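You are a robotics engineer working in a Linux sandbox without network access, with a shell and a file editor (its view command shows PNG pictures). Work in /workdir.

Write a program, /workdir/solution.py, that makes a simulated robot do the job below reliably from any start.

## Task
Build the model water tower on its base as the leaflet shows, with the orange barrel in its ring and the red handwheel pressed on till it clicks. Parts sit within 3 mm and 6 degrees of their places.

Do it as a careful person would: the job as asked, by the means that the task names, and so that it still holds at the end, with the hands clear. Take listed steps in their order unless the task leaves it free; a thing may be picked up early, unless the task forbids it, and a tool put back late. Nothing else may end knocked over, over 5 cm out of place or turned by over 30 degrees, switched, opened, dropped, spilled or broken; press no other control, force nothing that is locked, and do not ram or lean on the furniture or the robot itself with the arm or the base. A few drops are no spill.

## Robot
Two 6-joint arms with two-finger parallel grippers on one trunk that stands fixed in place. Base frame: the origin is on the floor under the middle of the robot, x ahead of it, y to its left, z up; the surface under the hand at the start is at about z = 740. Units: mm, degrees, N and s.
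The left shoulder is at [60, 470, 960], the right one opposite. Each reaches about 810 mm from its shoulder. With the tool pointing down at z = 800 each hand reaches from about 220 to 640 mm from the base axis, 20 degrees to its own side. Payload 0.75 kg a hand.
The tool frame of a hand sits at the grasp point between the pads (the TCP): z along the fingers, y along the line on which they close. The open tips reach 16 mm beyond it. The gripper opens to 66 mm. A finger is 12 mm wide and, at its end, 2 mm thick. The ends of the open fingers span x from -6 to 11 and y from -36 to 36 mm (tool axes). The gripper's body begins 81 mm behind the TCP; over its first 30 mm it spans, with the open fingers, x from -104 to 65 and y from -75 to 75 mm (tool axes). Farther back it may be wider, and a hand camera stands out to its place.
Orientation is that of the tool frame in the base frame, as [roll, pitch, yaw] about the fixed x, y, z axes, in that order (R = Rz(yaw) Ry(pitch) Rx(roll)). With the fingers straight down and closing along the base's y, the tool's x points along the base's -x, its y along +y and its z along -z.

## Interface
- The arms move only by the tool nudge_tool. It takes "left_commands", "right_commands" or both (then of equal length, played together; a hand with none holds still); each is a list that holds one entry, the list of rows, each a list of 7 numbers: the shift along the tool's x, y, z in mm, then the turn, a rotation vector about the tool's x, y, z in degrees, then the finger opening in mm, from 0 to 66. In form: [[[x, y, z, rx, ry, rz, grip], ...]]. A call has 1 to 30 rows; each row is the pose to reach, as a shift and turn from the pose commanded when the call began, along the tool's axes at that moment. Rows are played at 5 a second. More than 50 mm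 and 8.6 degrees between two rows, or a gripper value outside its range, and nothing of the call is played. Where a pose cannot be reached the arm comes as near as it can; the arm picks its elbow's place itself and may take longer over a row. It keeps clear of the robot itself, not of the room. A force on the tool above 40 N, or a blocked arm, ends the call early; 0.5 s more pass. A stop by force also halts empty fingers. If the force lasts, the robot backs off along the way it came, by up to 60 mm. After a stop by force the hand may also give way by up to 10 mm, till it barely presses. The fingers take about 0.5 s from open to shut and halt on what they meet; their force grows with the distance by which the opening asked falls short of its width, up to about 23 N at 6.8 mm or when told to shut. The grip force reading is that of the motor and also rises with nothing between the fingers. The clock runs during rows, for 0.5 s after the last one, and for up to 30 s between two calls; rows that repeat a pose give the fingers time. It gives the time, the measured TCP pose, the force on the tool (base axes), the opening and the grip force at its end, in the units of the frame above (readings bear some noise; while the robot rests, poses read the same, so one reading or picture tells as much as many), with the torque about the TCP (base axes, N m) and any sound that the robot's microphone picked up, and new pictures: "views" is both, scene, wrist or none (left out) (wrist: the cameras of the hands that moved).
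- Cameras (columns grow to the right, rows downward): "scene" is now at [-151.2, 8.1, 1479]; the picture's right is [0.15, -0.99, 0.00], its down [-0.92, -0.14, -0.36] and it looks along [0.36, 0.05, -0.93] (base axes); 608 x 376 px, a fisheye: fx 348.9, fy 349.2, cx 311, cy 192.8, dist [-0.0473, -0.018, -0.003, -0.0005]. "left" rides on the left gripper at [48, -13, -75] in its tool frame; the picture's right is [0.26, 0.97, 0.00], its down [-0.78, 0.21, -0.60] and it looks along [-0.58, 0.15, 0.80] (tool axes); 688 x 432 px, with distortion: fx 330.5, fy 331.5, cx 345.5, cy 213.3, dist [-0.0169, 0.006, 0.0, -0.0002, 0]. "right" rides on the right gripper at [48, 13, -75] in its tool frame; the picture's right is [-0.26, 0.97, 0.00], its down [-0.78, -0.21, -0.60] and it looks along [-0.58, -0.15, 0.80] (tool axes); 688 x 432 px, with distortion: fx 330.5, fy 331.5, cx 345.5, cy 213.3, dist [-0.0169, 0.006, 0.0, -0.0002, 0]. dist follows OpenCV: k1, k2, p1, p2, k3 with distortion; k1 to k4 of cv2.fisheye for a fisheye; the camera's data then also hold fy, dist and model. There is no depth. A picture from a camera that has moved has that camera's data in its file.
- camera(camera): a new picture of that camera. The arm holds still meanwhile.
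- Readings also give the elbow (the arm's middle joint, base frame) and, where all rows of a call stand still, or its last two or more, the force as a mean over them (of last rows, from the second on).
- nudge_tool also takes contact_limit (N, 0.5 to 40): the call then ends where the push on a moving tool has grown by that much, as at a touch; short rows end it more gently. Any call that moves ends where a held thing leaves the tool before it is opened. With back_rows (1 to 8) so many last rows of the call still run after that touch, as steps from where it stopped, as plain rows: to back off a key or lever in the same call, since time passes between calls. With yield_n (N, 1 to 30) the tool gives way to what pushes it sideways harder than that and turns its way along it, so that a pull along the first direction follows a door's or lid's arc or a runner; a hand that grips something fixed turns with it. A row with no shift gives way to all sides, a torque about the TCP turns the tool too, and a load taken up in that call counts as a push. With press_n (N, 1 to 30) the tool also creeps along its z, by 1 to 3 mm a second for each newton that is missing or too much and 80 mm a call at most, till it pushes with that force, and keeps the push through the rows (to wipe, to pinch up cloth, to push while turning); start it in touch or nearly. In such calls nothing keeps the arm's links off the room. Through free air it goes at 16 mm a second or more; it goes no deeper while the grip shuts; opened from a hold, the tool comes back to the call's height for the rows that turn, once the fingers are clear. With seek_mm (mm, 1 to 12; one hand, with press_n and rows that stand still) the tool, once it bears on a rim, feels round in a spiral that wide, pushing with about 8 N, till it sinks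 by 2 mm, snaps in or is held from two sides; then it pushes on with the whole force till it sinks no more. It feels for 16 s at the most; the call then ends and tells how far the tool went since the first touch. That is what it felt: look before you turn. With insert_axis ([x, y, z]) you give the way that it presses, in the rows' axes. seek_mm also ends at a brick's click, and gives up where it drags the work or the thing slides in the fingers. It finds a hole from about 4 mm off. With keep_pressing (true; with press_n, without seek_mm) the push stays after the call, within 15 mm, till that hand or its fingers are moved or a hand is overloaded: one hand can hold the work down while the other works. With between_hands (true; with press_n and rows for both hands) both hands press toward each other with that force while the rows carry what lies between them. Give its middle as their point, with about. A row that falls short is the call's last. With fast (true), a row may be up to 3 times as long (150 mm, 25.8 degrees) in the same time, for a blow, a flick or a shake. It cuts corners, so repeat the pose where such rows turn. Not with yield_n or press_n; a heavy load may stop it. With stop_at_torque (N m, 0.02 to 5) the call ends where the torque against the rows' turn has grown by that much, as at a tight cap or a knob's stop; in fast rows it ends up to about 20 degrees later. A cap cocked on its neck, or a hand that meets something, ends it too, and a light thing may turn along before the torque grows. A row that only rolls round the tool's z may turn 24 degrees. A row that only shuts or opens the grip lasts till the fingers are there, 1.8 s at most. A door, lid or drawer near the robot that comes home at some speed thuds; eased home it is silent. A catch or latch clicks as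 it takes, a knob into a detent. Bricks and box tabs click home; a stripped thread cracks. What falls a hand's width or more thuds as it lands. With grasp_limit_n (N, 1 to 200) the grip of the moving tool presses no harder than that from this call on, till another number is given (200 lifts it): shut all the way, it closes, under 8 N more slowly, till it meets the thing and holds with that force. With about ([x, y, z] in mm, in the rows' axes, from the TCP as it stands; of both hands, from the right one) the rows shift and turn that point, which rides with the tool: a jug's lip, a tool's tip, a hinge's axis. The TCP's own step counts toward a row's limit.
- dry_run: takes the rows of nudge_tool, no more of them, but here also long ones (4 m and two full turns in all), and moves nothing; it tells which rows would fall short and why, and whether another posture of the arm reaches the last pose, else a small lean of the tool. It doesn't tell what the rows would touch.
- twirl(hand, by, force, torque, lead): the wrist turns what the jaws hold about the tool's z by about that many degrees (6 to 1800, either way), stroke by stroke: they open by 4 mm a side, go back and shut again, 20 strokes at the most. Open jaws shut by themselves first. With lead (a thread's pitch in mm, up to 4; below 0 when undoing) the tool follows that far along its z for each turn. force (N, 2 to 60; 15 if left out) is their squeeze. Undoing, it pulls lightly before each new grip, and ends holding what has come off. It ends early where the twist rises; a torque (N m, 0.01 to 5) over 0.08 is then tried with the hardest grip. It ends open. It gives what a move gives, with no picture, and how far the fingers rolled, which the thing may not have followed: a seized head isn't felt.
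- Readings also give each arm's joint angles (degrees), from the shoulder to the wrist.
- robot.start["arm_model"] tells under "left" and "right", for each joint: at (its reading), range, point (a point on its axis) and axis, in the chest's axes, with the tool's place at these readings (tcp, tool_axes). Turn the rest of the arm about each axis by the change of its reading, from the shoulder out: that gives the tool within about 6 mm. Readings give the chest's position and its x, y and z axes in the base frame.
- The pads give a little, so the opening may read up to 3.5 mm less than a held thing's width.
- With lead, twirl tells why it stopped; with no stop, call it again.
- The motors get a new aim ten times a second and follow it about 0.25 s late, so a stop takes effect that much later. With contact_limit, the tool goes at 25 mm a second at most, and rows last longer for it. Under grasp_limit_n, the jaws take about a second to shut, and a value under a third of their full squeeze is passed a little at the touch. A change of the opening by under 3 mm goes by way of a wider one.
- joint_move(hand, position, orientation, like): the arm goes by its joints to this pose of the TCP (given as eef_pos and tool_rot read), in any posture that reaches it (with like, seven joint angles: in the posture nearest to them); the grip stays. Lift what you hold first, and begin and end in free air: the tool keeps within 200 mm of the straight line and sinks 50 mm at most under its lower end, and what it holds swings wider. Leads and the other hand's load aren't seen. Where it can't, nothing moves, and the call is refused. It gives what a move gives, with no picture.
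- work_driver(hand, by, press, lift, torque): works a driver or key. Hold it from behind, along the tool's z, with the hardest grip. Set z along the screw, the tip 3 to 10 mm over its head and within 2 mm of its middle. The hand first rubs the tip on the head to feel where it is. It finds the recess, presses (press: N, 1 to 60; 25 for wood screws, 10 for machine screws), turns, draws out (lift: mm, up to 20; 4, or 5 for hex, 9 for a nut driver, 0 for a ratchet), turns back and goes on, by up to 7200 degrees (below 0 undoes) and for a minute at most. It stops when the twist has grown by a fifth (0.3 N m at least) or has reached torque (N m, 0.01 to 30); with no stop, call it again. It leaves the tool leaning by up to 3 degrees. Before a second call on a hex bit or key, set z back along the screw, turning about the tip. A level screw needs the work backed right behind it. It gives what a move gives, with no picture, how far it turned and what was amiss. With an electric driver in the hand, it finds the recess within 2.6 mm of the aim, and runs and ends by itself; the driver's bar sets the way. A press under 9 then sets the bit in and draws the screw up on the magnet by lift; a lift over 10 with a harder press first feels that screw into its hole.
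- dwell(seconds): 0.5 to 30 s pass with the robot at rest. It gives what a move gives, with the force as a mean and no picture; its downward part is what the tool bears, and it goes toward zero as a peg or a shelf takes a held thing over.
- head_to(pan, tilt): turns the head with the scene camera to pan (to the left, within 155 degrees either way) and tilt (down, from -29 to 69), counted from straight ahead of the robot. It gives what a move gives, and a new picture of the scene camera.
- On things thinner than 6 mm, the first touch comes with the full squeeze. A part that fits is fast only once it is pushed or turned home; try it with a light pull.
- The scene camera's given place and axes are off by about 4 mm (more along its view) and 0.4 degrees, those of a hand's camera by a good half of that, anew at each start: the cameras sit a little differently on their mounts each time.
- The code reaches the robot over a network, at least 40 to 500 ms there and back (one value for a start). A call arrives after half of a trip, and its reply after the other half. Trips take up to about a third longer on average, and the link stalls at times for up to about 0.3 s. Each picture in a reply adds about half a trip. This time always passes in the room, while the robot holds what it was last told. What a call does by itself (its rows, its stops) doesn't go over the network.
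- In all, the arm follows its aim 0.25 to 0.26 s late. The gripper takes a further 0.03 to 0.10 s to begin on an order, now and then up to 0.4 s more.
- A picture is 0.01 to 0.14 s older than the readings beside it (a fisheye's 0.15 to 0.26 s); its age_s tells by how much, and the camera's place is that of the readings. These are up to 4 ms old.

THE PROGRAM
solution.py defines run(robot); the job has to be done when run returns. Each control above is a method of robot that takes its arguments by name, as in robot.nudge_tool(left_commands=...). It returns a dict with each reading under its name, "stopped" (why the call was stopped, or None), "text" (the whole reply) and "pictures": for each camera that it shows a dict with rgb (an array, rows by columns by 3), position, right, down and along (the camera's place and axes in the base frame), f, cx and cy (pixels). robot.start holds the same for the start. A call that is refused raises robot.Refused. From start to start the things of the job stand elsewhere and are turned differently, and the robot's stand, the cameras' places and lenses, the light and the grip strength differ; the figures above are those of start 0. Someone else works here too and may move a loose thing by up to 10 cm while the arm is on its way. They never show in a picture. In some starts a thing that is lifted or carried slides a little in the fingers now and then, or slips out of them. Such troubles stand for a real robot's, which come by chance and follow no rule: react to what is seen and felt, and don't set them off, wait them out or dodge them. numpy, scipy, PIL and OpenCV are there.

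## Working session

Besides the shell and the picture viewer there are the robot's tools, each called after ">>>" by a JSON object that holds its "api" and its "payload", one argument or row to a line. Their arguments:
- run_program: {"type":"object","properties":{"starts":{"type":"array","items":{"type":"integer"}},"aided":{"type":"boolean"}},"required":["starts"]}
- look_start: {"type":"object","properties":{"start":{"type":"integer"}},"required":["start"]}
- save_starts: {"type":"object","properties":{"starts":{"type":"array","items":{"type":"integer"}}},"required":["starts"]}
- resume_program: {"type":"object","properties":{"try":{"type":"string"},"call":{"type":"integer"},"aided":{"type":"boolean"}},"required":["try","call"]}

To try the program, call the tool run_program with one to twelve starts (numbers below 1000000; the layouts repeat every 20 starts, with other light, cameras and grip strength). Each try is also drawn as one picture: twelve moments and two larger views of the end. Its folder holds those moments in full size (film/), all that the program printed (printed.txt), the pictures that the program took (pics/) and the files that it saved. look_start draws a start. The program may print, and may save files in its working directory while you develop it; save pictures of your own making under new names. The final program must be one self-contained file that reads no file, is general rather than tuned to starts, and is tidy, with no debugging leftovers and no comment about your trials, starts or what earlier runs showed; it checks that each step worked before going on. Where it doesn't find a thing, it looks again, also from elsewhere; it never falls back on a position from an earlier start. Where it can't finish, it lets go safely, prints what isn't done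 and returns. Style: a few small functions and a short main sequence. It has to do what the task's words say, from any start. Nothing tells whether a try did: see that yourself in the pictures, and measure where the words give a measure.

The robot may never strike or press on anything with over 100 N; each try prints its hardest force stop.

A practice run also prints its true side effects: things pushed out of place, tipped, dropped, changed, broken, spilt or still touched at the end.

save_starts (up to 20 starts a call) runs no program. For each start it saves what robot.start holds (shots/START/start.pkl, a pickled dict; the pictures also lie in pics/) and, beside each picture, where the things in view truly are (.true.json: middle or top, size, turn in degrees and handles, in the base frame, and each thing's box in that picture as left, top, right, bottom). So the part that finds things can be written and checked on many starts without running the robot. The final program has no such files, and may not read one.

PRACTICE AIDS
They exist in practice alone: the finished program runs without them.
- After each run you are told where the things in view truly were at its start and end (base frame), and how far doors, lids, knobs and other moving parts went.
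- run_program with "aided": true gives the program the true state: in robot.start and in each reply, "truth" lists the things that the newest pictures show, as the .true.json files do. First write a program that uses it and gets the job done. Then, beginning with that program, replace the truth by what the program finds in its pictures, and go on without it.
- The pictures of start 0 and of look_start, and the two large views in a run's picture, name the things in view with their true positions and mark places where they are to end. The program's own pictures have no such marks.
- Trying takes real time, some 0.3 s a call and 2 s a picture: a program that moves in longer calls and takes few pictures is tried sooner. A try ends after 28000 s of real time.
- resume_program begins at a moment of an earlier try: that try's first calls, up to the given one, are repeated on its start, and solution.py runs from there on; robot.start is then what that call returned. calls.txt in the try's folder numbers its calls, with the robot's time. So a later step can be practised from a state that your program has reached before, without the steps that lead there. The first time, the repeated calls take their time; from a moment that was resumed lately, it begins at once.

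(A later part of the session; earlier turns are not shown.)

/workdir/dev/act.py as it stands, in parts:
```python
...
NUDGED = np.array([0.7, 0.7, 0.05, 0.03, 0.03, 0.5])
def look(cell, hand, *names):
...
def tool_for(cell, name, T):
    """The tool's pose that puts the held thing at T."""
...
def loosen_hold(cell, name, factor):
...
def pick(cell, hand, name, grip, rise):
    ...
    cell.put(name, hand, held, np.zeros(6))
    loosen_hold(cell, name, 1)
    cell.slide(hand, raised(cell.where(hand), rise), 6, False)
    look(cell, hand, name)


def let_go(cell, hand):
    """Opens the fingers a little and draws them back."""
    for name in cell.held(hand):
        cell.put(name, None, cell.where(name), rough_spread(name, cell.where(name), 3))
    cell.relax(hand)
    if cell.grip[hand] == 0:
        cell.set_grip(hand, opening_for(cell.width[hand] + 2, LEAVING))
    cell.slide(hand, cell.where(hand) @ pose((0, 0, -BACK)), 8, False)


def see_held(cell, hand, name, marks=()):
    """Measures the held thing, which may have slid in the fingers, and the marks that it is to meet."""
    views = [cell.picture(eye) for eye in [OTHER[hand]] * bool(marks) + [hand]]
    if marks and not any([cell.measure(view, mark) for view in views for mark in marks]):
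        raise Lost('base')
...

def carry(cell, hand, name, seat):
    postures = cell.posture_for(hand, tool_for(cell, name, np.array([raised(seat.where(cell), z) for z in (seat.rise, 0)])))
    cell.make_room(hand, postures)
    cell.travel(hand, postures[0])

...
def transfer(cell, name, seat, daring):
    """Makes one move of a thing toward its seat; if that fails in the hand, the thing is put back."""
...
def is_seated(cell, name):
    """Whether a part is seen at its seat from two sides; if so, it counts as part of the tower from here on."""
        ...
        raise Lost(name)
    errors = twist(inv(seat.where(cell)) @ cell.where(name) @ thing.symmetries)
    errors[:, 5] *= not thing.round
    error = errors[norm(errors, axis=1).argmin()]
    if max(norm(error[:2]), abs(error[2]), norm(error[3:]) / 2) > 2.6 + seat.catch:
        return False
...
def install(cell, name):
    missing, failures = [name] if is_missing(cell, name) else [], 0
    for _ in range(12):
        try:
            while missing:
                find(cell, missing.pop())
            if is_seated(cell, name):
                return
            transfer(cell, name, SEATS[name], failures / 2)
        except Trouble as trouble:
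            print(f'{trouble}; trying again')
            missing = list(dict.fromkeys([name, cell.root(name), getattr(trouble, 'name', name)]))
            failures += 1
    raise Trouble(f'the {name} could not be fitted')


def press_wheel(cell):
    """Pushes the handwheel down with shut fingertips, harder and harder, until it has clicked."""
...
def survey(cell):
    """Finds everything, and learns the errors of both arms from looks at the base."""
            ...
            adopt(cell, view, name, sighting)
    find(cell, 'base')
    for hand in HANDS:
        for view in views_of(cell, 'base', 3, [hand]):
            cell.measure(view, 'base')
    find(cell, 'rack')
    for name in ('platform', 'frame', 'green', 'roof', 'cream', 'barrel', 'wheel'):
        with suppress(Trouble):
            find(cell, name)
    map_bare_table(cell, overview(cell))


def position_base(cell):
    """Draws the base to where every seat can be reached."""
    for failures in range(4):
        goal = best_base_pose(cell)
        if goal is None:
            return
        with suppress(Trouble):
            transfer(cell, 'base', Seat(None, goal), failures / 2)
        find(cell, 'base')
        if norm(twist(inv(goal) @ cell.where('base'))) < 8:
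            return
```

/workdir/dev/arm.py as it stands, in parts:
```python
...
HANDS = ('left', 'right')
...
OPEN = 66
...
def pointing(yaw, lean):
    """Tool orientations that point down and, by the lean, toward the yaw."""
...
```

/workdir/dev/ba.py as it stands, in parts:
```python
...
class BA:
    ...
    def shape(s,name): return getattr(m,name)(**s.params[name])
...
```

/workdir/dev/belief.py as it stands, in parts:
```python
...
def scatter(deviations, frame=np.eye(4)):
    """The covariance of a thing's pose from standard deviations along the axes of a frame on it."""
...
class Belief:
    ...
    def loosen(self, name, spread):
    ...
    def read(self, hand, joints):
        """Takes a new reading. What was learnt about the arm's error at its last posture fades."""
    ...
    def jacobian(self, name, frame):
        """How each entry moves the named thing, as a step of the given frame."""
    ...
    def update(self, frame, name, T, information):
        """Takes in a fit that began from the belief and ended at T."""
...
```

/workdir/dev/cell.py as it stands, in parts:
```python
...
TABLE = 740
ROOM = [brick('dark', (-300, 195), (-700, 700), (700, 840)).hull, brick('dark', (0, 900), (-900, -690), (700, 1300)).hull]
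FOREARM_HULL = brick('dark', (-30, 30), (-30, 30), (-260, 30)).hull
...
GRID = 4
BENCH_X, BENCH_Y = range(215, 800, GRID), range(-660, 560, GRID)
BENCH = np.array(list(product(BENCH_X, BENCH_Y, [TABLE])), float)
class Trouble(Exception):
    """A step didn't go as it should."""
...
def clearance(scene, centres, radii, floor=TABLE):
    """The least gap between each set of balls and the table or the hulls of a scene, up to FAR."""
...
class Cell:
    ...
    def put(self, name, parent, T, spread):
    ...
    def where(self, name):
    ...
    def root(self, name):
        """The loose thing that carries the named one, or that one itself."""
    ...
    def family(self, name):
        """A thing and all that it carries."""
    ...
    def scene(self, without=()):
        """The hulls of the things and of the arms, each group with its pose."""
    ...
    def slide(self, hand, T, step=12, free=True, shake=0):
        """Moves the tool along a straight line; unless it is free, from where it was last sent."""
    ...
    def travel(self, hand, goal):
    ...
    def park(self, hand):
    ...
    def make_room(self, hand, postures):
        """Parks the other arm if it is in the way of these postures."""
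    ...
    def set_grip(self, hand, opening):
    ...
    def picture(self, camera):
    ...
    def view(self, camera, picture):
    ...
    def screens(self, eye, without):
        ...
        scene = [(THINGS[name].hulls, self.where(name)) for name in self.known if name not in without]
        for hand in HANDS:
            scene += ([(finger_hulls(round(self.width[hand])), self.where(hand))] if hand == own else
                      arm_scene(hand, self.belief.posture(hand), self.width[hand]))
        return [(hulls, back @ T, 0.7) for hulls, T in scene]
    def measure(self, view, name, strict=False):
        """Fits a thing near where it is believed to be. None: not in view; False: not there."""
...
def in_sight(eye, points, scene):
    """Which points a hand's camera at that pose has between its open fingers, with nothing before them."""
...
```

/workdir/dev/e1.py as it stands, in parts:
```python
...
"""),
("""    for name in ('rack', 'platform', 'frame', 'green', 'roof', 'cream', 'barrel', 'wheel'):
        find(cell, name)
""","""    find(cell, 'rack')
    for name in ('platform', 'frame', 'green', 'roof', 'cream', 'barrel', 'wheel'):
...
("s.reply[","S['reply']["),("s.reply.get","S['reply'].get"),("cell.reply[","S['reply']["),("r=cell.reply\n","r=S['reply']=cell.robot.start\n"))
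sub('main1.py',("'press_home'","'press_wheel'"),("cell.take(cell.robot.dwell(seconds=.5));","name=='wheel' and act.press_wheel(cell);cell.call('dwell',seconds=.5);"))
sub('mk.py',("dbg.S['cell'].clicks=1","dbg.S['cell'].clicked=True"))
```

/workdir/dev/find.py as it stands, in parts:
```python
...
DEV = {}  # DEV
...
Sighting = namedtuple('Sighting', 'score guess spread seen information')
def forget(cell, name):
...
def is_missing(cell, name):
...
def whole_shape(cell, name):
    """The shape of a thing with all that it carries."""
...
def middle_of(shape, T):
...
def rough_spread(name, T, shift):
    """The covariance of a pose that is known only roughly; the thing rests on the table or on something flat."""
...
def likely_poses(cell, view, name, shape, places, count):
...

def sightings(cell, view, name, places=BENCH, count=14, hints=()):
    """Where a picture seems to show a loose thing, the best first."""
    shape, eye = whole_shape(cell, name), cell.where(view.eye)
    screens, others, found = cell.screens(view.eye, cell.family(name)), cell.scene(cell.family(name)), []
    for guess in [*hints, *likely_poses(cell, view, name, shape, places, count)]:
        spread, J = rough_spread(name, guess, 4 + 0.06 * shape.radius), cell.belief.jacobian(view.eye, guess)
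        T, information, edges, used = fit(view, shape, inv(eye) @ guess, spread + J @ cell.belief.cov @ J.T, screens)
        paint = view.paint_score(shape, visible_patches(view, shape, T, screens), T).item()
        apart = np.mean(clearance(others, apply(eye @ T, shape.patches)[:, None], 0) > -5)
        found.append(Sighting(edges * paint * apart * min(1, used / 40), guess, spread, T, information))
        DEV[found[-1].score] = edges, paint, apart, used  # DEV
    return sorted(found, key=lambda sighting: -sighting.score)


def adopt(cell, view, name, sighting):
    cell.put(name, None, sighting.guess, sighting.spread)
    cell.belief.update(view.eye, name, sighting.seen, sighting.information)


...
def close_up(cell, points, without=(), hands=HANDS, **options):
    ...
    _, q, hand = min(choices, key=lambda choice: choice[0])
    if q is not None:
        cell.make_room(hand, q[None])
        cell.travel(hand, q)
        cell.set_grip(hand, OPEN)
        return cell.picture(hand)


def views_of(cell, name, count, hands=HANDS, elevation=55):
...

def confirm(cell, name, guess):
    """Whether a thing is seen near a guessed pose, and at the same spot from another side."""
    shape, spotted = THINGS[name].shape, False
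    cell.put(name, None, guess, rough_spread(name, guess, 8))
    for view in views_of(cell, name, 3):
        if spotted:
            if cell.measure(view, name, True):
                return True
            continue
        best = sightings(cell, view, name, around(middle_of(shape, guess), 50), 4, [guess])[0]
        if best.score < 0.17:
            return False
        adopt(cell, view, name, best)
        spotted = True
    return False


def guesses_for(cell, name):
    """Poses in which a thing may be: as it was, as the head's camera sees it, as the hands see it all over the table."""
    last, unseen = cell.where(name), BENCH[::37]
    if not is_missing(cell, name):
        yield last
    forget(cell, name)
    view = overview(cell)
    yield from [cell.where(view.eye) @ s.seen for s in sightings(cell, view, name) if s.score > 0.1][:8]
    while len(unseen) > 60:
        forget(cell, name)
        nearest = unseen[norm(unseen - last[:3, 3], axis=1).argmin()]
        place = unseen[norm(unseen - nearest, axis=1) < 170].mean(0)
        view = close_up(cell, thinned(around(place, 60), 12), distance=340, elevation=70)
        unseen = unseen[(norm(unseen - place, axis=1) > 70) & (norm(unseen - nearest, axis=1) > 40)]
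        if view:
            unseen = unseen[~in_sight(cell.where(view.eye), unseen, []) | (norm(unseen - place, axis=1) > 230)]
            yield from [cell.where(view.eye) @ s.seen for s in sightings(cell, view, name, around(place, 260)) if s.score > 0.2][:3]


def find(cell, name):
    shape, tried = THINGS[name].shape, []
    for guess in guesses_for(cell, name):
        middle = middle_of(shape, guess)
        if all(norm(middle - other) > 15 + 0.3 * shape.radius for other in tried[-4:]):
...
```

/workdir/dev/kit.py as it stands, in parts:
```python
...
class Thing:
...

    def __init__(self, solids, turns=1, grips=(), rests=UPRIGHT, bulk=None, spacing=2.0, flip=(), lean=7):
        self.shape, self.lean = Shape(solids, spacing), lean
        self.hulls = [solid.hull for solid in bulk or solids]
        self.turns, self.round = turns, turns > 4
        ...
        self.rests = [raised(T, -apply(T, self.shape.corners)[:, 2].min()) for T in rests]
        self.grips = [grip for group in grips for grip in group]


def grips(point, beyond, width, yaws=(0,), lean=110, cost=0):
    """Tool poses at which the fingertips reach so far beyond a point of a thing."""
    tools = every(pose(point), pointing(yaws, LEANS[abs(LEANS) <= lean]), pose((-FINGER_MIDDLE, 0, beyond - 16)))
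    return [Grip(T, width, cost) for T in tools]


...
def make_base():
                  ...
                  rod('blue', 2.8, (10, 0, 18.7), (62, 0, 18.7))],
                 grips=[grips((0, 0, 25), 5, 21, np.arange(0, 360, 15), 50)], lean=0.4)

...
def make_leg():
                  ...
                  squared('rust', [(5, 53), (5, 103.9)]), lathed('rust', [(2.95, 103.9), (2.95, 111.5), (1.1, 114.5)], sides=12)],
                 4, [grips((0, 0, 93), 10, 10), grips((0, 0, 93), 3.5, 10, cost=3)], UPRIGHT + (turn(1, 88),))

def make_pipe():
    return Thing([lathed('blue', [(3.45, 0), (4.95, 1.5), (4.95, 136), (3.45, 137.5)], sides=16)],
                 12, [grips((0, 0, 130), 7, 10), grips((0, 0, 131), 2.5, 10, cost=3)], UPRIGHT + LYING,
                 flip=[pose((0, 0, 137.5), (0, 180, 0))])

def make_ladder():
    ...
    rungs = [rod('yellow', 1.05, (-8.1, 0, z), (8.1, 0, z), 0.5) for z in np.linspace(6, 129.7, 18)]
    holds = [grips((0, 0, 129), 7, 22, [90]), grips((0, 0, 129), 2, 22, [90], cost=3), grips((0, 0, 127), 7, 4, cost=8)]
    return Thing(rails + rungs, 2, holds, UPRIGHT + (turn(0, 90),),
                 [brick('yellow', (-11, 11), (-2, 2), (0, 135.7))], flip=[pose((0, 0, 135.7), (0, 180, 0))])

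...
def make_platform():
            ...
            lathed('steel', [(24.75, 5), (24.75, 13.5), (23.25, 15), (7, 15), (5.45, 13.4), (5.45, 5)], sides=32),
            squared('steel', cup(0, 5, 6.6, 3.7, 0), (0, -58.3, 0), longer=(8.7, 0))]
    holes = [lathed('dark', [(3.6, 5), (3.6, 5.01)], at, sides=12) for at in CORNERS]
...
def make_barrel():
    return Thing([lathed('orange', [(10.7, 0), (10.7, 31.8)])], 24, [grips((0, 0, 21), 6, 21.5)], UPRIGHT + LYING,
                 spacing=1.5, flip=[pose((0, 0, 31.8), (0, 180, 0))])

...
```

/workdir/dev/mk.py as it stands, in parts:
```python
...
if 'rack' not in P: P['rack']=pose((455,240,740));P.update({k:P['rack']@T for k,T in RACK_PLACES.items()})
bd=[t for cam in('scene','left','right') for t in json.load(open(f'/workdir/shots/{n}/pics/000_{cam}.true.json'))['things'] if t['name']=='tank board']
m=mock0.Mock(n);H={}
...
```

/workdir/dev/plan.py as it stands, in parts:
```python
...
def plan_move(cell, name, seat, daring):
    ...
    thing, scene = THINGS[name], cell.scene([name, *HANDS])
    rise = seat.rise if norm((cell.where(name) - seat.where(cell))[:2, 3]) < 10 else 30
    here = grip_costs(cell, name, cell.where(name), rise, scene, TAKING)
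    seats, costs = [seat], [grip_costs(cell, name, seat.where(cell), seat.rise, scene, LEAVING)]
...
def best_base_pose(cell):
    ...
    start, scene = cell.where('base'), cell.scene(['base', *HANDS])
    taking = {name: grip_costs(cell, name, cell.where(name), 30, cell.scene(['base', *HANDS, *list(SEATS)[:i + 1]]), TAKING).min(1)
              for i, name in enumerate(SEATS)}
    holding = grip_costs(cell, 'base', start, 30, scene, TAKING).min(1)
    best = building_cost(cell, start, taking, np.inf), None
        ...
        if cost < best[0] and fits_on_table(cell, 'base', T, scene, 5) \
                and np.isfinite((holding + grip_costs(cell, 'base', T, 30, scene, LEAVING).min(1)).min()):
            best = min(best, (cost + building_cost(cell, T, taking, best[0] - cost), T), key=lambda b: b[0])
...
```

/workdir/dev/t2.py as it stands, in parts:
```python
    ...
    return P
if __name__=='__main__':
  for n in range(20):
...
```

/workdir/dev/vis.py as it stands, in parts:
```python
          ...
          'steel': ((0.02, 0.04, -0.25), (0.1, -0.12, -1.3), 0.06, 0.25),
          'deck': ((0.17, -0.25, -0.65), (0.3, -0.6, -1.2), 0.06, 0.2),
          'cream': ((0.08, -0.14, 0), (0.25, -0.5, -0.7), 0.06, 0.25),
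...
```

View /workdir/dev/v/a.png

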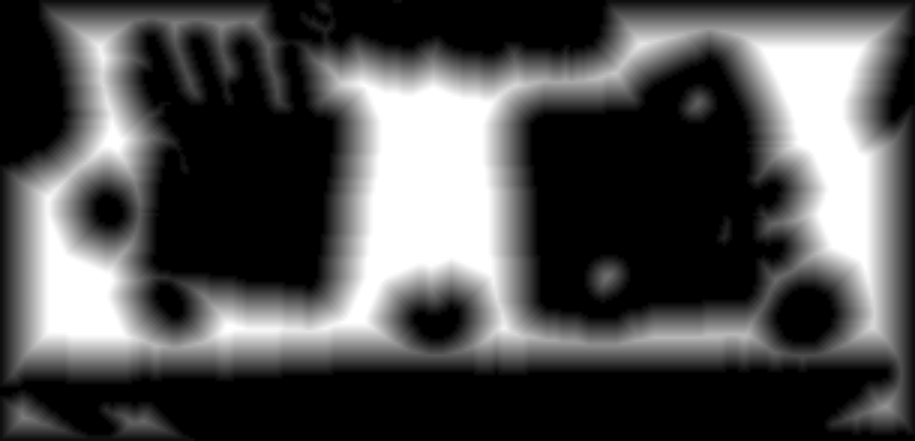

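```bash
cd /workdir/dev; cat > e3.py <<'E'
from sub import sub
sub('cell.py',("(-900, -690), (700, 1300)","(-900, -640), (700, 1300)"),("range(215, 800, GRID), range(-660, 560, GRID)","range(255, 800, GRID), range(-640, 560, GRID)"))
E
python e3.py; cat > w4.py <<'E'
import sys,json
from rp import *
import t2
def world(n):
    c=Cell(mock0.Mock(n));P=t2.layout(n);P.setdefault('wheel',pose((450,400,740)));P.setdefault('barrel',pose((450,440,740)));P['leaflet']=pose((770,0,740),(0,0,-89))
    for k,T in dict(platform=(600,-380),frame=(580,-220),green=(360,-245),cream=(476,-506),roof=(364,-386)).items(): P.setdefault(k,pose((*T,745)))
    if 'rack' not in P: P['rack']=pose((455,240,740));P.update({k:P['rack']@T for k,T in RACK_PLACES.items()})
    for k,T in P.items(): c.put(k,None,T,[1]*6)
    bd=[t for cam in('scene','left','right') for t in json.load(open(f'/workdir/shots/{n}/pics/000_{cam}.true.json'))['things'] if t['name']=='tank board']
    sc=[(THINGS[k].hulls,P[k]) for k in P if k!='base']+[([brick('wood',(-140,140),(-125,125),(-8,8)).hull],pose(b['centre'],(0,0,b['yaw']))) for b in bd[:1]]
    pts=(BENCH+[0,0,5]);bare=np.min([h.gap(apply(inv(T),pts)) for hs,T in sc for h in hs],0)>1
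    c.bare=GRID*cv2.distanceTransform(np.pad((bare&(BENCH[:,0]>290)).reshape(len(BENCH_X),-1).astype(np.uint8),1),cv2.DIST_L2,3)[1:-1,1:-1]
    return c
def costs(cell,base):
    tower=[(THINGS['base'].hulls,base)]+[(THINGS[n].hulls,base@s.place) for n,s in SEATS.items()];around=[(THINGS[n].hulls,cell.where(n)) for n in('rack','leaflet')];out=[]
    for i,name in enumerate(SEATS):
        tk=grip_costs(cell,name,cell.where(name),30,cell.scene(['base',*HANDS,*list(SEATS)[:i+1]]),TAKING).min(1)
        th=grip_costs(cell,name,base@SEATS[name].place,SEATS[name].rise,around+tower[:i+1],LEAVING).min(1)
        d=(tk+th).min();out.append(f'{name[:2]}{d:.1f}' if d<6 else f'{name[:2]}<{d:.0f}|{tk.min():.1f}+{th.min():.1f}>')
    return ' '.join(out)
if __name__=='__main__':
  for n in map(int,sys.argv[1:]):
    c=world(n);B=c.where('base');print(n,B[:2,3].round(),round(heading(B)),costs(c,B),flush=True)
E
(python w4.py $(seq 0 9) > /tmp/a0 &  python w4.py $(seq 10 19) > /tmp/a1; wait); cat /tmp/a0 /tmp/a1
```

```text
0 [414. -32.] -164 le0.4 le1.2 le0.3 le0.9 fr0.7 pl0.4 la1.7 pi1.5 gr0.5 cr0.6 ro0.6 wh1.9 ba1.8
1 [531.  33.] 3 le1.1 le0.6 le3.6 le1.0 fr2.9 pl<inf|0.2+0.6> la<8|0.1+2.3> pi1.9 gr1.6 cr1.6 ro1.8 wh<inf|0.7+inf> ba1.2
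2 [508. -97.] -180 le<inf|0.4+0.4> le<inf|0.2+0.2> le1.6 le<inf|0.1+0.1> fr0.7 pl0.4 la3.6 pi3.1 gr0.7 cr0.7 ro0.6 wh1.9 ba<inf|0.2+inf>
3 [402. -78.] -105 le0.6 le1.2 le1.3 le3.7 fr0.7 pl0.5 la2.5 pi1.9 gr0.5 cr0.6 ro0.5 wh<inf|1.0+0.8> ba2.8
4 [499.   3.] -8 le1.0 le0.6 le2.7 le0.9 fr1.7 pl1.1 la<inf|0.1+1.9> pi1.9 gr1.1 cr1.2 ro1.3 wh<inf|0.4+inf> ba1.2
5 [548. -47.] 170 le<inf|0.6+1.6> le<inf|0.7+0.5> le1.6 le4.3 fr1.7 pl<inf|0.2+0.6> la<inf|0.2+5.2> pi2.9 gr1.1 cr1.0 ro1.3 wh2.0 ba<inf|0.2+inf>
6 [446. -17.] -92 le0.3 le0.7 le0.7 le1.8 fr1.0 pl0.6 la2.3 pi1.6 gr0.8 cr0.7 ro0.9 wh<inf|1.3+0.7> ba2.8
7 [543.  -9.] -87 le1.0 le3.1 le2.4 le<inf|0.1+1.0> fr2.1 pl1.7 la3.4 pi2.4 gr1.6 cr1.4 ro1.3 wh<inf|0.7+0.7> ba1.2
8 [484.   7.] 20 le1.6 le0.6 le1.4 le0.5 fr1.4 pl1.3 la4.2 pi1.7 gr1.0 cr1.0 ro1.0 wh<inf|0.7+inf> ba1.7
9 [501. -28.] -72 le0.6 le1.0 le1.7 le2.3 fr1.3 pl0.7 la<10|0.1+1.5> pi2.0 gr0.9 cr1.1 ro0.9 wh1.9 ba1.2
10 [465. -93.] -89 le1.0 le2.6 le2.5 le<inf|0.1+0.2> fr0.7 pl0.5 la<11|0.1+1.1> pi2.8 gr0.6 cr0.6 ro0.8 wh<inf|0.8+0.7> ba1.2
11 [547. -51.] -175 le<inf|0.4+1.1> le<inf|0.3+0.4> le1.4 le3.8 fr1.5 pl<inf|0.3+0.5> la3.4 pi2.9 gr1.0 cr1.1 ro1.1 wh1.9 ba<inf|0.8+inf>
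12 [445.  -8.] 45 le1.7 le0.6 le1.0 le0.4 fr1.0 pl0.7 la2.6 pi1.5 gr0.7 cr0.7 ro0.8 wh3.1 ba<inf|0.3+0.9>
13 [340. -26.] -180 le0.3 le0.6 le0.3 le0.3 fr0.7 pl0.4 la1.3 pi1.2 gr0.5 cr0.6 ro0.5 wh<inf|0.7+inf> ba3.7
14 [534. -27.] -93 le1.5 le3.7 le2.9 le<inf|0.2+0.7> fr1.8 pl1.2 la3.2 pi2.4 gr1.1 cr1.1 ro1.3 wh<inf|0.7+0.7> ba1.2
15 [460. -23.] -97 le0.7 le1.1 le1.1 le2.8 fr1.0 pl0.7 la2.3 pi1.9 gr0.7 cr0.7 ro0.7 wh<inf|1.0+0.7> ba2.6
16 [514.   0.] -81 le0.6 le1.1 le1.4 le2.8 fr1.9 pl1.1 la3.4 pi1.9 gr1.1 cr1.1 ro1.3 wh2.7 ba1.2
17 [547. -35.] -178 le<inf|0.4+2.0> le<inf|0.3+0.6> le1.4 le3.4 fr1.9 pl1.1 la3.4 pi2.6 gr1.1 cr1.1 ro1.3 wh2.0 ba<inf|0.3+inf>
18 [467. -50.] 1 le2.5 le1.0 le4.3 le1.4 fr0.8 pl1.6 la<inf|0.1+1.3> pi2.0 gr0.7 cr0.7 ro0.6 wh<inf|1.2+inf> ba1.6
19 [479.  -2.] -33 le0.6 le0.4 le1.8 le1.1 fr1.4 pl0.7 la<10|0.1+1.5> pi1.9 gr1.1 cr1.0 ro0.9 wh<inf|0.7+1.2> ba1.2
```

```bash
cd /workdir/dev; cat > e4.py <<'E'
from sub import sub
sub('find.py',('''    shape, eye = whole_shape(cell, name), cell.where(view.eye)
    screens, others, found = cell.screens(view.eye, cell.family(name)), cell.scene(cell.family(name)), []
    for guess in [*hints, *likely_poses(cell, view, name, shape, places, count)]:
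        spread, J = rough_spread(name, guess, 4 + 0.06 * shape.radius), cell.belief.jacobian(view.eye, guess)
        T, information, edges, used = fit(view, shape, inv(eye) @ guess, spread + J @ cell.belief.cov @ J.T, screens)
        paint = view.paint_score(shape, visible_patches(view, shape, T, screens), T).item()
        apart = np.mean(clearance(others, apply(eye @ T, shape.patches)[:, None], 0) > -5)
        found.append(Sighting(edges * paint * apart * min(1, used / 40), guess, spread, T, information))
        DEV[found[-1].score] = edges, paint, apart, used  # DEV
    return sorted(found, key=lambda sighting: -sighting.score)
''','''    shape, eye = whole_shape(cell, name), cell.where(view.eye)
    screens, others = cell.screens(view.eye, cell.family(name)), cell.scene(cell.family(name))

    def judge(guess):
        spread, J = rough_spread(name, guess, 4 + 0.06 * shape.radius), cell.belief.jacobian(view.eye, guess)
        T, information, edges, used = fit(view, shape, inv(eye) @ guess, spread + J @ cell.belief.cov @ J.T, screens)
        paint = view.paint_score(shape, visible_patches(view, shape, T, screens), T).item()
        apart = np.mean(clearance(others, apply(eye @ T, shape.patches)[:, None], 0) > -5)
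        DEV[edges * paint * apart * min(1, used / 40)] = edges, paint, apart, used  # DEV
        return Sighting(edges * paint * apart * min(1, used / 40), guess, spread, T, information)

    found = sorted(map(judge, [*hints, *likely_poses(cell, view, name, shape, places, count)]), key=lambda s: -s.score)
    if found and found[0].score > 0.06 and THINGS[name].lean > 1 and view.eye != 'scene eye':
        found[0] = max([found[0], *map(judge, leaning(shape, eye @ found[0].seen))], key=lambda s: s.score)
    return found
'''),('''def sightings(''','''def leaning(shape, T):
    """Poses near T in which a thing leans this way or that, as on the edge of a board."""
    middle = pose(middle_of(shape, T))
    poses = middle @ spins(6) @ turn(1, 10) @ inv(spins(6)) @ inv(middle) @ T
    return [T, *(raised(P, max(0, TABLE - apply(P, shape.corners)[:, 2].min())) for P in poses)]


def sightings('''))
E
python e4.py; cat > w5.py <<'E'
from rp import *
import time
for n in(33,49,61,63,377,395,405,420,430,436,444):
    c,v=at('020_start11',n);eye=c.where(v.eye);t=time.process_time()
    G=pose((654,-386,748),(0,0,0));s=sightings(c,v,'platform',around(np.array([650,-390,740]),50),4)
    if s: T=eye@s[0].seen;print(n,round(s[0].score,2),np.round(find.DEV[s[0].score],2),T[:3,3],round(tilt(T),1),round(heading(T)),T[:2,2],round(time.process_time()-t,1))
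E
python w5.py
```

```text
33 0.15 [  0.46   0.33   1.   450.  ] [ 641.52 -391.61  753.74] 11.0 70 [ 0.18 -0.07] 2.0
49 0.27 [  0.4    0.67   1.   450.  ] [ 641.98 -390.58  752.6 ] 11.2 -20 [ 0.19 -0.05] 1.5
61 0.24 [  0.44   0.55   1.   450.  ] [ 641.79 -391.81  753.27] 11.0 -19 [ 0.18 -0.07] 1.6
63 0.22 [  0.48   0.45   1.   450.  ] [ 642.55 -390.49  754.29] 10.1 71 [ 0.09 -0.15] 1.6
377 0.15 [  0.46   0.33   1.   450.  ] [ 640.4  -391.81  754.92] 11.0 70 [ 0.18 -0.06] 2.0
395 0.28 [  0.42   0.66   1.   450.  ] [ 642.35 -395.01  753.89] 10.1 -19 [ 0.17 -0.06] 1.6
405 0.23 [  0.42   0.55   1.   450.  ] [ 640.15 -391.3   756.26] 10.9 -20 [ 0.18 -0.07] 1.6
420 0.19 [  0.45   0.41   1.   450.  ] [ 640.69 -391.65  755.77] 11.0 160 [ 0.18 -0.06] 2.2
430 0.25 [  0.38   0.66   1.   450.  ] [ 634.99 -390.79  757.56] 8.6 -19 [ 0.15 -0.03] 1.5
436 0.21 [  0.35   0.62   0.99 413.  ] [ 649.86 -392.39  750.6 ] 18.5 -109 [ 0.22 -0.23] 1.8
444 0.36 [  0.48   0.74   1.   450.  ] [ 639.43 -392.68  756.14] 11.4 -20 [ 0.19 -0.07] 2.0
```

```bash
cd /workdir/dev; cat d2.py; cat > w6.py <<'E'
from rp import *
from tools import sheet
ims=[];sh=THINGS['platform'].shape
for n in(33,49,61,63,377,395,405,420,430,436,444):
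    c,v=at('020_start11',n);eye=c.where(v.eye);scr=c.screens(v.eye,['platform'])
    G=pose((641,-391.6,754),(3.7,10.5,0))@turn(2,-20);out=[]
    for k in range(4):
        g=G@turn(2,90*k);T,i,e,u=fit(v,sh,inv(eye)@g,scatter([3,3,3,2,2,2]),scr);idx=visible_patches(v,sh,T,scr)
        out.append(f"{e:.3f}*{v.paint_score(sh,idx,T).item():.2f}")
        if k==0:
            d={p:v.painted(sh,idx[sh.paints[idx]==p],T).item() for p in('deck','steel')};col={p:np.median((v.colours-v.white)[tuple(v.project(apply(T,sh.patches[idx[sh.paints[idx]==p]])).astype(int).T[::-1])],0) for p in('deck','steel')}
    print(n,*out,{k:round(x,2) for k,x in d.items()},col,v.white)
    if n in(33,63,444): ims+=[v.rgb[...,::-1].copy(),np.dstack([v.shows(p)[BORDER:-BORDER,BORDER:-BORDER]*255 for p in('steel','table','deck')]).astype(np.uint8)]
sheet([cv2.resize(i,None,fx=.7,fy=.7) for i in ims],2)
E
python w6.py | sed 's/array//g;s/, dtype=float32//g'
```

```text
# paint maps: d2.py paint name run:n ...
from rp import *
from tools import sheet
paint,name=sys.argv[1:3];ims=[]
for a in sys.argv[3:]:
    run,n=a.split(':');c,v=at(run,int(n));f=glob.glob(f'/workdir/runs/{run}/ov/{int(n):03d}_*.fit')[0]
    T=[x for x in pickle.load(open(f,'rb')) if x[0]==name][-1][2];sh=THINGS[name].shape
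    px=v.project(apply(T,sh.corners));b=np.r_[np.maximum(px.min(0)-25,0),np.minimum(px.max(0)+25,v.size)].astype(int)
    i=visible_patches(v,sh,T,c.screens(v.eye,[name]));i=i[sh.paints[i]==paint];x,y=v.project(apply(T,sh.patches[i])).astype(int).T
    col=v.colours[y,x]-v.white;print(a,v.white,*[np.percentile(col[:,k],[10,50,90]) for k in range(3)],v.paint_score(sh,visible_patches(v,sh,T,c.screens(v.eye,[name])),T))
    m=v.shows(paint)[BORDER:-BORDER,BORDER:-BORDER];z=220/max(b[2:]-b[:2])
    for im in (np.clip(255*(v.rgb[...,::-1]/255.)**.6,0,255).astype(np.uint8),cv2.cvtColor((m*255).astype(np.uint8),cv2.COLOR_GRAY2BGR)):
        ims.append(cv2.resize(im[b[1]:b[3],b[0]:b[2]],None,fx=z,fy=z)[::-1,::-1].copy())
sheet(ims,6)
33 0.505*0.42 0.460*0.32 0.456*0.39 0.467*0.35 {'deck': 0.32, 'steel': 0.66} {'deck': ([ 0.25, -0.54, -0.55]), 'steel': ([ 0.03,  0.03, -0.2 ])} [ 0.11 -0.16  4.6 ]
49 0.403*0.67 0.360*0.63 0.371*0.63 0.370*0.60 {'deck': 0.66, 'steel': 0.64} {'deck': ([ 0.21, -0.35, -0.57]), 'steel': ([ 0.05, -0.01, -0.35])} [ 0.1  -0.16  4.65]
61 0.436*0.55 0.408*0.49 0.376*0.52 0.386*0.47 {'deck': 0.48, 'steel': 0.66} {'deck': ([ 0.23, -0.48, -0.57]), 'steel': ([ 0.05, -0.03, -0.38])} [ 0.11 -0.16  4.6 ]
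63 0.440*0.41 0.482*0.45 0.479*0.44 0.381*0.39 {'deck': 0.3, 'steel': 0.65} {'deck': ([ 0.25, -0.51, -0.58]), 'steel': ([ 0.05,  0.  , -0.27])} [ 0.1  -0.16  4.61]
377 0.516*0.41 0.470*0.33 0.470*0.38 0.464*0.34 {'deck': 0.31, 'steel': 0.64} {'deck': ([ 0.25, -0.52, -0.52]), 'steel': ([ 0.03,  0.02, -0.17])} [ 0.11 -0.16  4.59]
395 0.414*0.66 0.401*0.66 0.408*0.61 0.362*0.58 {'deck': 0.65, 'steel': 0.65} {'deck': ([ 0.21, -0.36, -0.55]), 'steel': ([ 0.05, -0.02, -0.41])} [ 0.1  -0.16  4.65]
405 0.420*0.55 0.398*0.50 0.384*0.50 0.399*0.50 {'deck': 0.5, 'steel': 0.62} {'deck': ([ 0.23, -0.47, -0.53]), 'steel': ([ 0.04, -0.01, -0.27])} [ 0.11 -0.16  4.59]
420 0.506*0.41 0.450*0.33 0.463*0.40 0.476*0.35 {'deck': 0.31, 'steel': 0.64} {'deck': ([ 0.25, -0.53, -0.53]), 'steel': ([ 0.03,  0.03, -0.19])} [ 0.11 -0.16  4.65]
430 0.368*0.66 0.365*0.62 0.350*0.62 0.386*0.61 {'deck': 0.65, 'steel': 0.66} {'deck': ([ 0.22, -0.38, -0.58]), 'steel': ([ 0.03,  0.  , -0.29])} [ 0.1  -0.16  4.66]
436 0.425*0.76 0.425*0.76 0.350*0.72 0.323*0.64 {'deck': 0.76, 'steel': 0.75} {'deck': ([ 0.25, -0.55, -0.85]), 'steel': ([ 0.07, -0.05, -0.51])} [ 0.09 -0.12  4.92]
444 0.473*0.74 0.435*0.69 0.425*0.70 0.419*0.69 {'deck': 0.76, 'steel': 0.71} {'deck': ([ 0.24, -0.5 , -0.81]), 'steel': ([ 0.04, -0.02, -0.47])} [ 0.1  -0.14  4.94]
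```

View /workdir/dev/v/a.png

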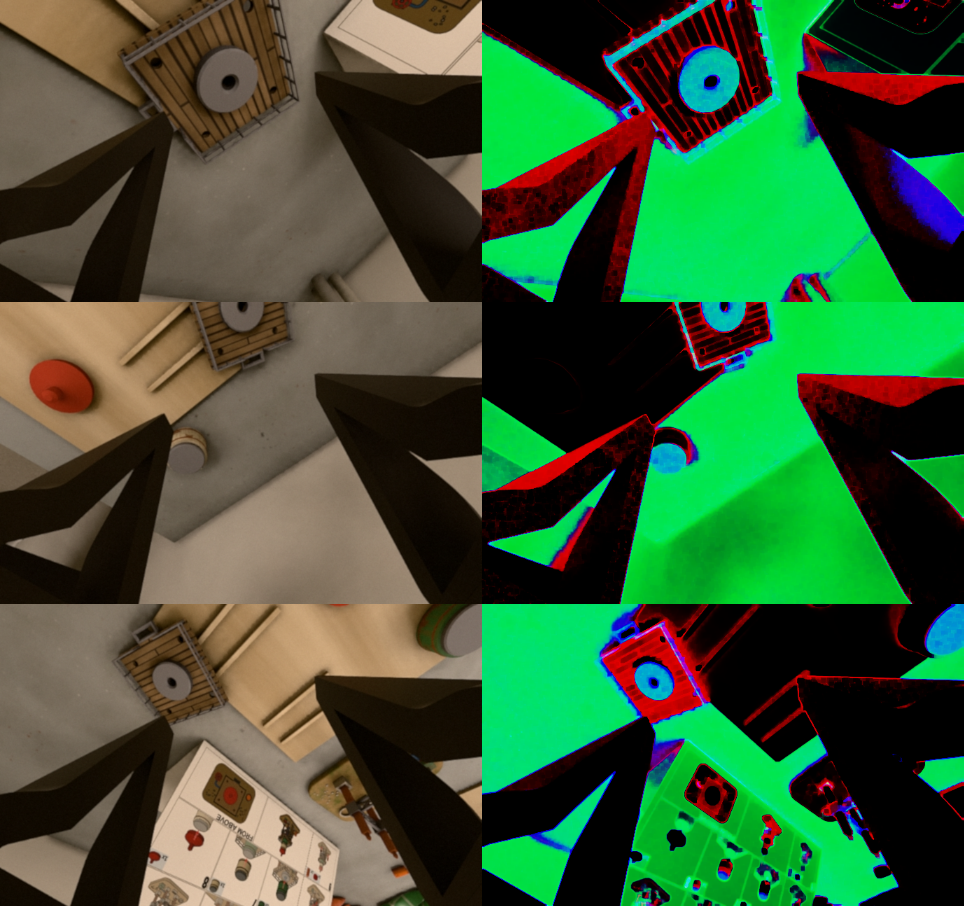

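```bash
cd /workdir/dev; mkdir -p old3; cp geom.py arm.py belief.py kit.py vis.py cell.py find.py plan.py act.py old3/; cat > e5.py <<'E'
from sub import sub
sub('kit.py',
('''    def __init__(self, solids, turns=1, grips=(), rests=UPRIGHT, bulk=None, spacing=2.0, flip=(), lean=7):
        self.shape, self.lean = Shape(solids, spacing), lean
''','''    def __init__(self, solids, turns=1, grips=(), rests=UPRIGHT, bulk=None, spacing=2.0, flip=(), lean=7, lift=30):
        self.shape, self.lean, self.lift = Shape(solids, spacing), lean, lift
'''),
('''        self.grips = [grip for group in grips for grip in group]
''','''        self.grips = [grip for group in grips for grip in group]

    def offset(self, goal, T):
        """The least step from the goal to a pose like T."""
        steps = twist(inv(goal) @ T @ self.symmetries)
        return steps[norm(steps, axis=1).argmin()] * [1, 1, 1, 1, 1, not self.round]
'''),
('''    tools = every(pose(point), pointing(yaws, LEANS[abs(LEANS) <= lean]), pose((-FINGER_MIDDLE, 0, beyond - 16)))
    return [Grip(T, width, cost) for T in tools]
''','''    return [Grip(pose(point) @ pointing(yaw, angle)[0] @ pose((-FINGER_MIDDLE, 0, reach - 16)), width, cost)
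            for yaw in yaws for angle, reach in np.broadcast(LEANS, beyond) if abs(angle) <= lean and reach > -5]


def shallow(depth):
    """For each lean, the reach at which a fingertip's corner passes the axis of a lying thing by that depth."""
    return (depth - 5 * abs(np.cos(np.radians(LEANS)))) / (abs(np.sin(np.radians(LEANS))) + 1e-6)
'''),
("grips=[grips((0, 0, 25), 5, 21, np.arange(0, 360, 15), 50)], lean=0.4)","grips=[grips((0, 0, 25), 5, 21, np.arange(0, 360, 15), 50)], lean=0.4, lift=60)"),
("4, [grips((0, 0, 93), 10, 10), grips((0, 0, 93), 3.5, 10, cost=3)], UPRIGHT + (turn(1, 88),))",
 "4, [grips((0, 0, 93), 10, 10), grips((0, 0, 93), 3.5, 10, cost=3)], UPRIGHT + (turn(1, 88),), lift=40)"),
('''12, [grips((0, 0, 130), 7, 10), grips((0, 0, 131), 2.5, 10, cost=3)], UPRIGHT + LYING,
                 flip=[pose((0, 0, 137.5), (0, 180, 0))])''','''12, [grips((0, 0, 130), 7, 10), grips((0, 0, 129), shallow(3.8), 10, cost=3)], UPRIGHT + LYING,
                 flip=[pose((0, 0, 137.5), (0, 180, 0))], lift=40)'''),
("holds = [grips((0, 0, 129), 7, 22, [90]), grips((0, 0, 129), 2, 22, [90], cost=3), grips((0, 0, 127), 7, 4, cost=8)]",
 "holds = [grips((0, 0, 129), 7, 22, [90]), grips((0, 0, 126), shallow(1.6), 22, [90], cost=4),\n             grips((0, 0, 127), 7, 4, cost=8)]"),
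("flip=[pose((0, 0, 135.7), (0, 180, 0))])","flip=[pose((0, 0, 135.7), (0, 180, 0))], lift=40)"),
("(0, -58.3, 0), longer=(8.7, 0))]","(0, -58.3, 0), longer=(8.7, 0), weight=2.5)]"),
('''    return Thing([lathed('orange', [(10.7, 0), (10.7, 31.8)])], 24, [grips((0, 0, 21), 6, 21.5)], UPRIGHT + LYING,
                 spacing=1.5,''','''    holds = [grips((0, 0, 21), 6, 21.5), grips((0, 0, 21), 1.8, 21.5, cost=4)]
    return Thing([lathed('orange', [(10.7, 0), (10.7, 31.8)])], 24, holds, UPRIGHT + LYING,
                 spacing=1.5,'''))
sub('vis.py',("'deck': ((0.17, -0.25, -0.65), (0.3, -0.6, -1.2), 0.06, 0.2)","'deck': ((0.17, -0.25, -0.6), (0.29, -0.6, -0.95), 0.06, 0.3)"))
sub('find.py',
('''    if found and found[0].score > 0.06 and THINGS[name].lean > 1 and view.eye != 'scene eye':
        found[0] = max([found[0], *map(judge, leaning(shape, eye @ found[0].seen))], key=lambda s: s.score)
''','''    if found and found[0].score > 0.06 and THINGS[name].lean > 1 and view.eye != 'scene eye':
        found[0] = max([found[0], *map(judge, leaning(shape, eye @ found[0].seen))], key=lambda s: s.score)
        if THINGS[name].turns == 1:
            found[0] = max(map(judge, eye @ found[0].seen @ spins(4)), key=lambda s: s.score)
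'''),
('''    if q is not None:
        cell.make_room(hand, q[None])
        cell.travel(hand, q)
        cell.set_grip(hand, OPEN)
        return cell.picture(hand)
''','''    if q is not None:
        with suppress(Trouble):
            cell.make_room(hand, q[None])
            cell.travel(hand, q)
            cell.set_grip(hand, OPEN)
            return cell.picture(hand)
'''),
('''    for hand in HANDS:
        cell.park(hand)
    return cell.view('scene\'''','''    for hand in HANDS:
        with suppress(Trouble):
            cell.park(hand)
    return cell.view('scene\''''))
s=open('find.py').read()
s=s[:s.index('def confirm(')]+'''def confirm(cell, name, guess):
    """Whether a thing is seen near a guessed pose, and in the same pose from another side."""
    thing, spotted, doubts = THINGS[name], False, 0
    cell.put(name, None, guess, rough_spread(name, guess, 8))
    for view in views_of(cell, name, 4):
        best = sightings(cell, view, name, around(middle_of(thing.shape, guess), 50), 4, [cell.where(name)])[0]
        if spotted and (best.score < 0.17 or norm(thing.offset(cell.where(name), cell.where(view.eye) @ best.seen)) < 30) \\
                and cell.measure(view, name, True):
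            return True
        if best.score >= 0.17:
            adopt(cell, view, name, best)
            spotted = True
            continue
        doubts += 1 if spotted or best.score > 0.1 else 2
        if doubts > 1 + spotted:
            break
    return False


def candidates(cell, view, name, places, least):
    """The poses at different spots in which a picture seems to show a thing."""
    shape, poses = THINGS[name].shape, []
    for sighting in sightings(cell, view, name, places):
        T = cell.where(view.eye) @ sighting.seen
        if sighting.score > least and all(norm(middle_of(shape, T) - middle_of(shape, other)) > 15 + 0.3 * shape.radius
                                          for other in poses):
            poses.append(T)
    return poses


def guesses_for(cell, name):
    """Poses in which a thing may be: as it was, as the head's camera sees it, as the hands see it all over the table."""
    last, unseen = cell.where(name), BENCH[::37]
    if not is_missing(cell, name):
        yield last
    forget(cell, name)
    yield from candidates(cell, overview(cell), name, BENCH, 0.1)[:4]
    while len(unseen) > 60:
        forget(cell, name)
        nearest = unseen[norm(unseen - last[:3, 3], axis=1).argmin()]
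        place = unseen[norm(unseen - nearest, axis=1) < 170].mean(0)
        view = close_up(cell, thinned(around(place, 60), 12), distance=340, elevation=70)
        unseen = unseen[(norm(unseen - place, axis=1) > 70) & (norm(unseen - nearest, axis=1) > 40)]
        if view:
            unseen = unseen[~in_sight(cell.where(view.eye), unseen, []) | (norm(unseen - place, axis=1) > 230)]
            yield from candidates(cell, view, name, around(place, 260), 0.19)[:2]


def find(cell, name):
    """Looks for a thing until it is found, or until the whole table has been searched."""
    if any(confirm(cell, name, guess) for guess in guesses_for(cell, name)):
        return True
    forget(cell, name)
    return False


def locate(cell, name):
    if not (find(cell, name) or find(cell, name)):
        raise Trouble(f'the {name} is nowhere to be seen')
'''
open('find.py','w').write(s)
sub('plan.py',("< 10 else 30\n","< 10 else thing.lift\n"),
("grip_costs(cell, name, cell.where(name), 30, cell.scene(['base', *HANDS, *list(SEATS)[:i + 1]]), TAKING).min(1)\n",
 "grip_costs(cell, name, cell.where(name), THINGS[name].lift,\n                               cell.scene(['base', *HANDS, *list(SEATS)[:i + 1]]), TAKING).min(1)\n"),
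("grip_costs(cell, 'base', start, 30, scene","grip_costs(cell, 'base', start, THINGS['base'].lift, scene"),
("grip_costs(cell, 'base', T, 30, scene","grip_costs(cell, 'base', T, THINGS['base'].lift, scene"))
sub('act.py',
('''    loosen_hold(cell, name, 1)
    cell.slide(hand, raised(cell.where(hand), rise), 6, False)
    look(cell, hand, name)
''','''    loosen_hold(cell, name, 1)
    lift(cell, hand, name, rise)


def lift(cell, hand, name, rise):
    """Raises a gripped thing. One that stands in a socket is set upright first, lest it jam and take the rack along."""
    T = cell.where(name)
    standing = name in RACK_PLACES and tilt(T) < 20
    watched = standing and look(cell, hand, 'rack')['rack']
    for shake in (0, 2, 3):
        if standing:
            T = pose(T[:3, 3], (0, 0, heading(T)))
            cell.slide(hand, tool_for(cell, name, T), 3, False)
        cell.slide(hand, tool_for(cell, name, raised(T, rise)), 1 if shake else 5, False, shake)
        cell.belief.loosen('rack', NUDGED * bool(watched))
        if look(cell, hand, name, *['rack'] * bool(watched)).get('rack') is not False:
            return
    raise Trouble(f'the {name} is stuck in the rack')
'''),
('''    carry(cell, hand, name, seat)
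    see_held(cell, hand, name)
''','''    carry(cell, hand, name, seat)
    with suppress(Trouble):
        see_held(cell, hand, name)
'''),
('''    errors = twist(inv(seat.where(cell)) @ cell.where(name) @ thing.symmetries)
    errors[:, 5] *= not thing.round
    error = errors[norm(errors, axis=1).argmin()]
''','''    error = thing.offset(seat.where(cell), cell.where(name))
'''),
('''    missing, failures = [name] if is_missing(cell, name) else [], 0
    for _ in range(12):
        try:
            while missing:
                find(cell, missing.pop())
            if is_seated(cell, name):
                return
            transfer(cell, name, SEATS[name], failures / 2)
        except Trouble as trouble:
            print(f'{trouble}; trying again')
            missing = list(dict.fromkeys([name, cell.root(name), getattr(trouble, 'name', name)]))
            failures += 1
    raise Trouble(f'the {name} could not be fitted')
''','''    """Moves a part until it is seen at its seat. After a failure, it and what it rests on are sought anew."""
    failures = 0
    if is_missing(cell, name):
        locate(cell, name)
    for _ in range(10):
        try:
            if is_seated(cell, name):
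                return
            transfer(cell, name, SEATS[name], failures / 2)
        except Trouble as trouble:
            print(f'{trouble}; trying again')
            failures += 1
            for other in dict.fromkeys([getattr(trouble, 'name', cell.root(name)), cell.root(name), name]):
                (find if other == 'rack' else locate)(cell, other)
    raise Trouble(f'the {name} could not be fitted')
'''),
('''    find(cell, 'base')
    for hand in HANDS:
        for view''','''    locate(cell, 'base')
    for hand in HANDS:
        for view'''),
('''    find(cell, 'rack')
    for name in ('platform', 'frame', 'green', 'roof', 'cream', 'barrel', 'wheel'):
        with suppress(Trouble):
            find(cell, name)
''','''    for name in ('rack', 'platform', 'frame', 'green', 'roof', 'cream', 'barrel', 'wheel'):
        find(cell, name)
'''))
s=open('act.py').read()
s=s[:s.index('def position_base(')]+'''def position_base(cell):
    """Moves the base, if need be, to where every seat can be reached."""
    goal = best_base_pose(cell)
    for failures in range(4):
        if goal is None or norm(THINGS['base'].offset(goal, cell.where('base'))) < 6:
            return
        with suppress(Trouble):
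            transfer(cell, 'base', Seat(None, goal, rise=THINGS['base'].lift), failures / 2)
        locate(cell, 'base')


def run(robot):
    cell, left_to_do = Cell(robot), list(SEATS)
    try:
        survey(cell)
        position_base(cell)
        for name in SEATS:
            install(cell, name)
            if name == 'wheel':
                press_wheel(cell)
            left_to_do.remove(name)
        print('The water tower is built.')
    except Trouble as trouble:
        print(f'Not done: {", ".join(left_to_do)}, because {trouble}.')
    for hand in HANDS:
        with suppress(Trouble):
            if cell.grip[hand] == 0:
                let_go(cell, hand)
            cell.park(hand)
'''
open('act.py','w').write(s)
sub('main1.py',("'pick',","'pick','lift',"))
E
python e5.py; sed -i 's/^    for k in range(4):/    for k in range(4):/' w6.py; python w6.py | sed 's/array//g;s/, dtype=float32//g' | cut -c1-85; python w5.py
```

```text
33 0.512*0.64 0.412*0.57 0.402*0.64 0.438*0.60 {'deck': 0.64, 'steel': 0.66} {'deck':
49 0.381*0.75 0.344*0.71 0.327*0.73 0.331*0.68 {'deck': 0.8, 'steel': 0.64} {'deck': 
61 0.425*0.75 0.362*0.73 0.332*0.69 0.342*0.65 {'deck': 0.8, 'steel': 0.66} {'deck': 
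63 0.441*0.67 0.466*0.67 0.479*0.68 0.316*0.58 {'deck': 0.67, 'steel': 0.68} {'deck':
377 0.512*0.64 0.419*0.57 0.420*0.61 0.429*0.60 {'deck': 0.62, 'steel': 0.64} {'deck'
395 0.416*0.73 0.401*0.73 0.408*0.68 0.304*0.67 {'deck': 0.78, 'steel': 0.65} {'deck'
405 0.422*0.76 0.356*0.71 0.330*0.72 0.362*0.70 {'deck': 0.82, 'steel': 0.62} {'deck'
420 0.528*0.63 0.405*0.57 0.410*0.63 0.450*0.59 {'deck': 0.63, 'steel': 0.64} {'deck'
430 0.359*0.75 0.332*0.69 0.320*0.70 0.339*0.69 {'deck': 0.8, 'steel': 0.66} {'deck':
436 0.425*0.80 0.425*0.79 0.293*0.76 0.332*0.58 {'deck': 0.85, 'steel': 0.75} {'deck'
444 0.492*0.75 0.400*0.70 0.386*0.71 0.369*0.68 {'deck': 0.82, 'steel': 0.7} {'deck':
33 0.26 [  0.42   0.62   1.   450.  ] [ 643.33 -390.52  750.43] 9.7 -19 [ 0.14 -0.09] 2.9
49 0.29 [  0.38   0.75   1.   450.  ] [ 639.82 -388.57  754.34] 10.7 -20 [ 0.18 -0.06] 2.1
61 0.33 [  0.44   0.75   1.   450.  ] [ 641.54 -391.2   753.95] 11.1 -20 [ 0.18 -0.07] 2.1
63 0.31 [  0.52   0.65   0.92 450.  ] [ 645.94 -393.29  740.  ] 11.7 72 [ 0.  -0.2] 2.3
377 0.33 [  0.52   0.64   1.   450.  ] [ 640.38 -391.81  754.95] 11.1 -20 [ 0.18 -0.06] 3.1
395 0.3 [  0.42   0.73   1.   450.  ] [ 641.   -391.97  756.29] 10.1 -19 [ 0.16 -0.07] 2.2
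405 0.31 [  0.41   0.76   1.   450.  ] [ 640.26 -391.53  755.98] 10.9 -20 [ 0.18 -0.07] 2.2
420 0.33 [  0.52   0.64   1.   450.  ] [ 640.65 -391.66  755.75] 11.0 -20 [ 0.18 -0.06] 3.2
430 0.27 [  0.37   0.75   1.   450.  ] [ 636.76 -391.36  756.52] 8.9 -19 [ 0.15 -0.04] 2.2
436 0.25 [  0.46   0.66   0.83 360.  ] [ 654.   -394.12  741.52] 23.6 -17 [ 0.36 -0.18] 2.4
444 0.37 [  0.49   0.75   1.   450.  ] [ 639.61 -392.71  755.8 ] 11.1 -20 [ 0.18 -0.07] 2.7
```

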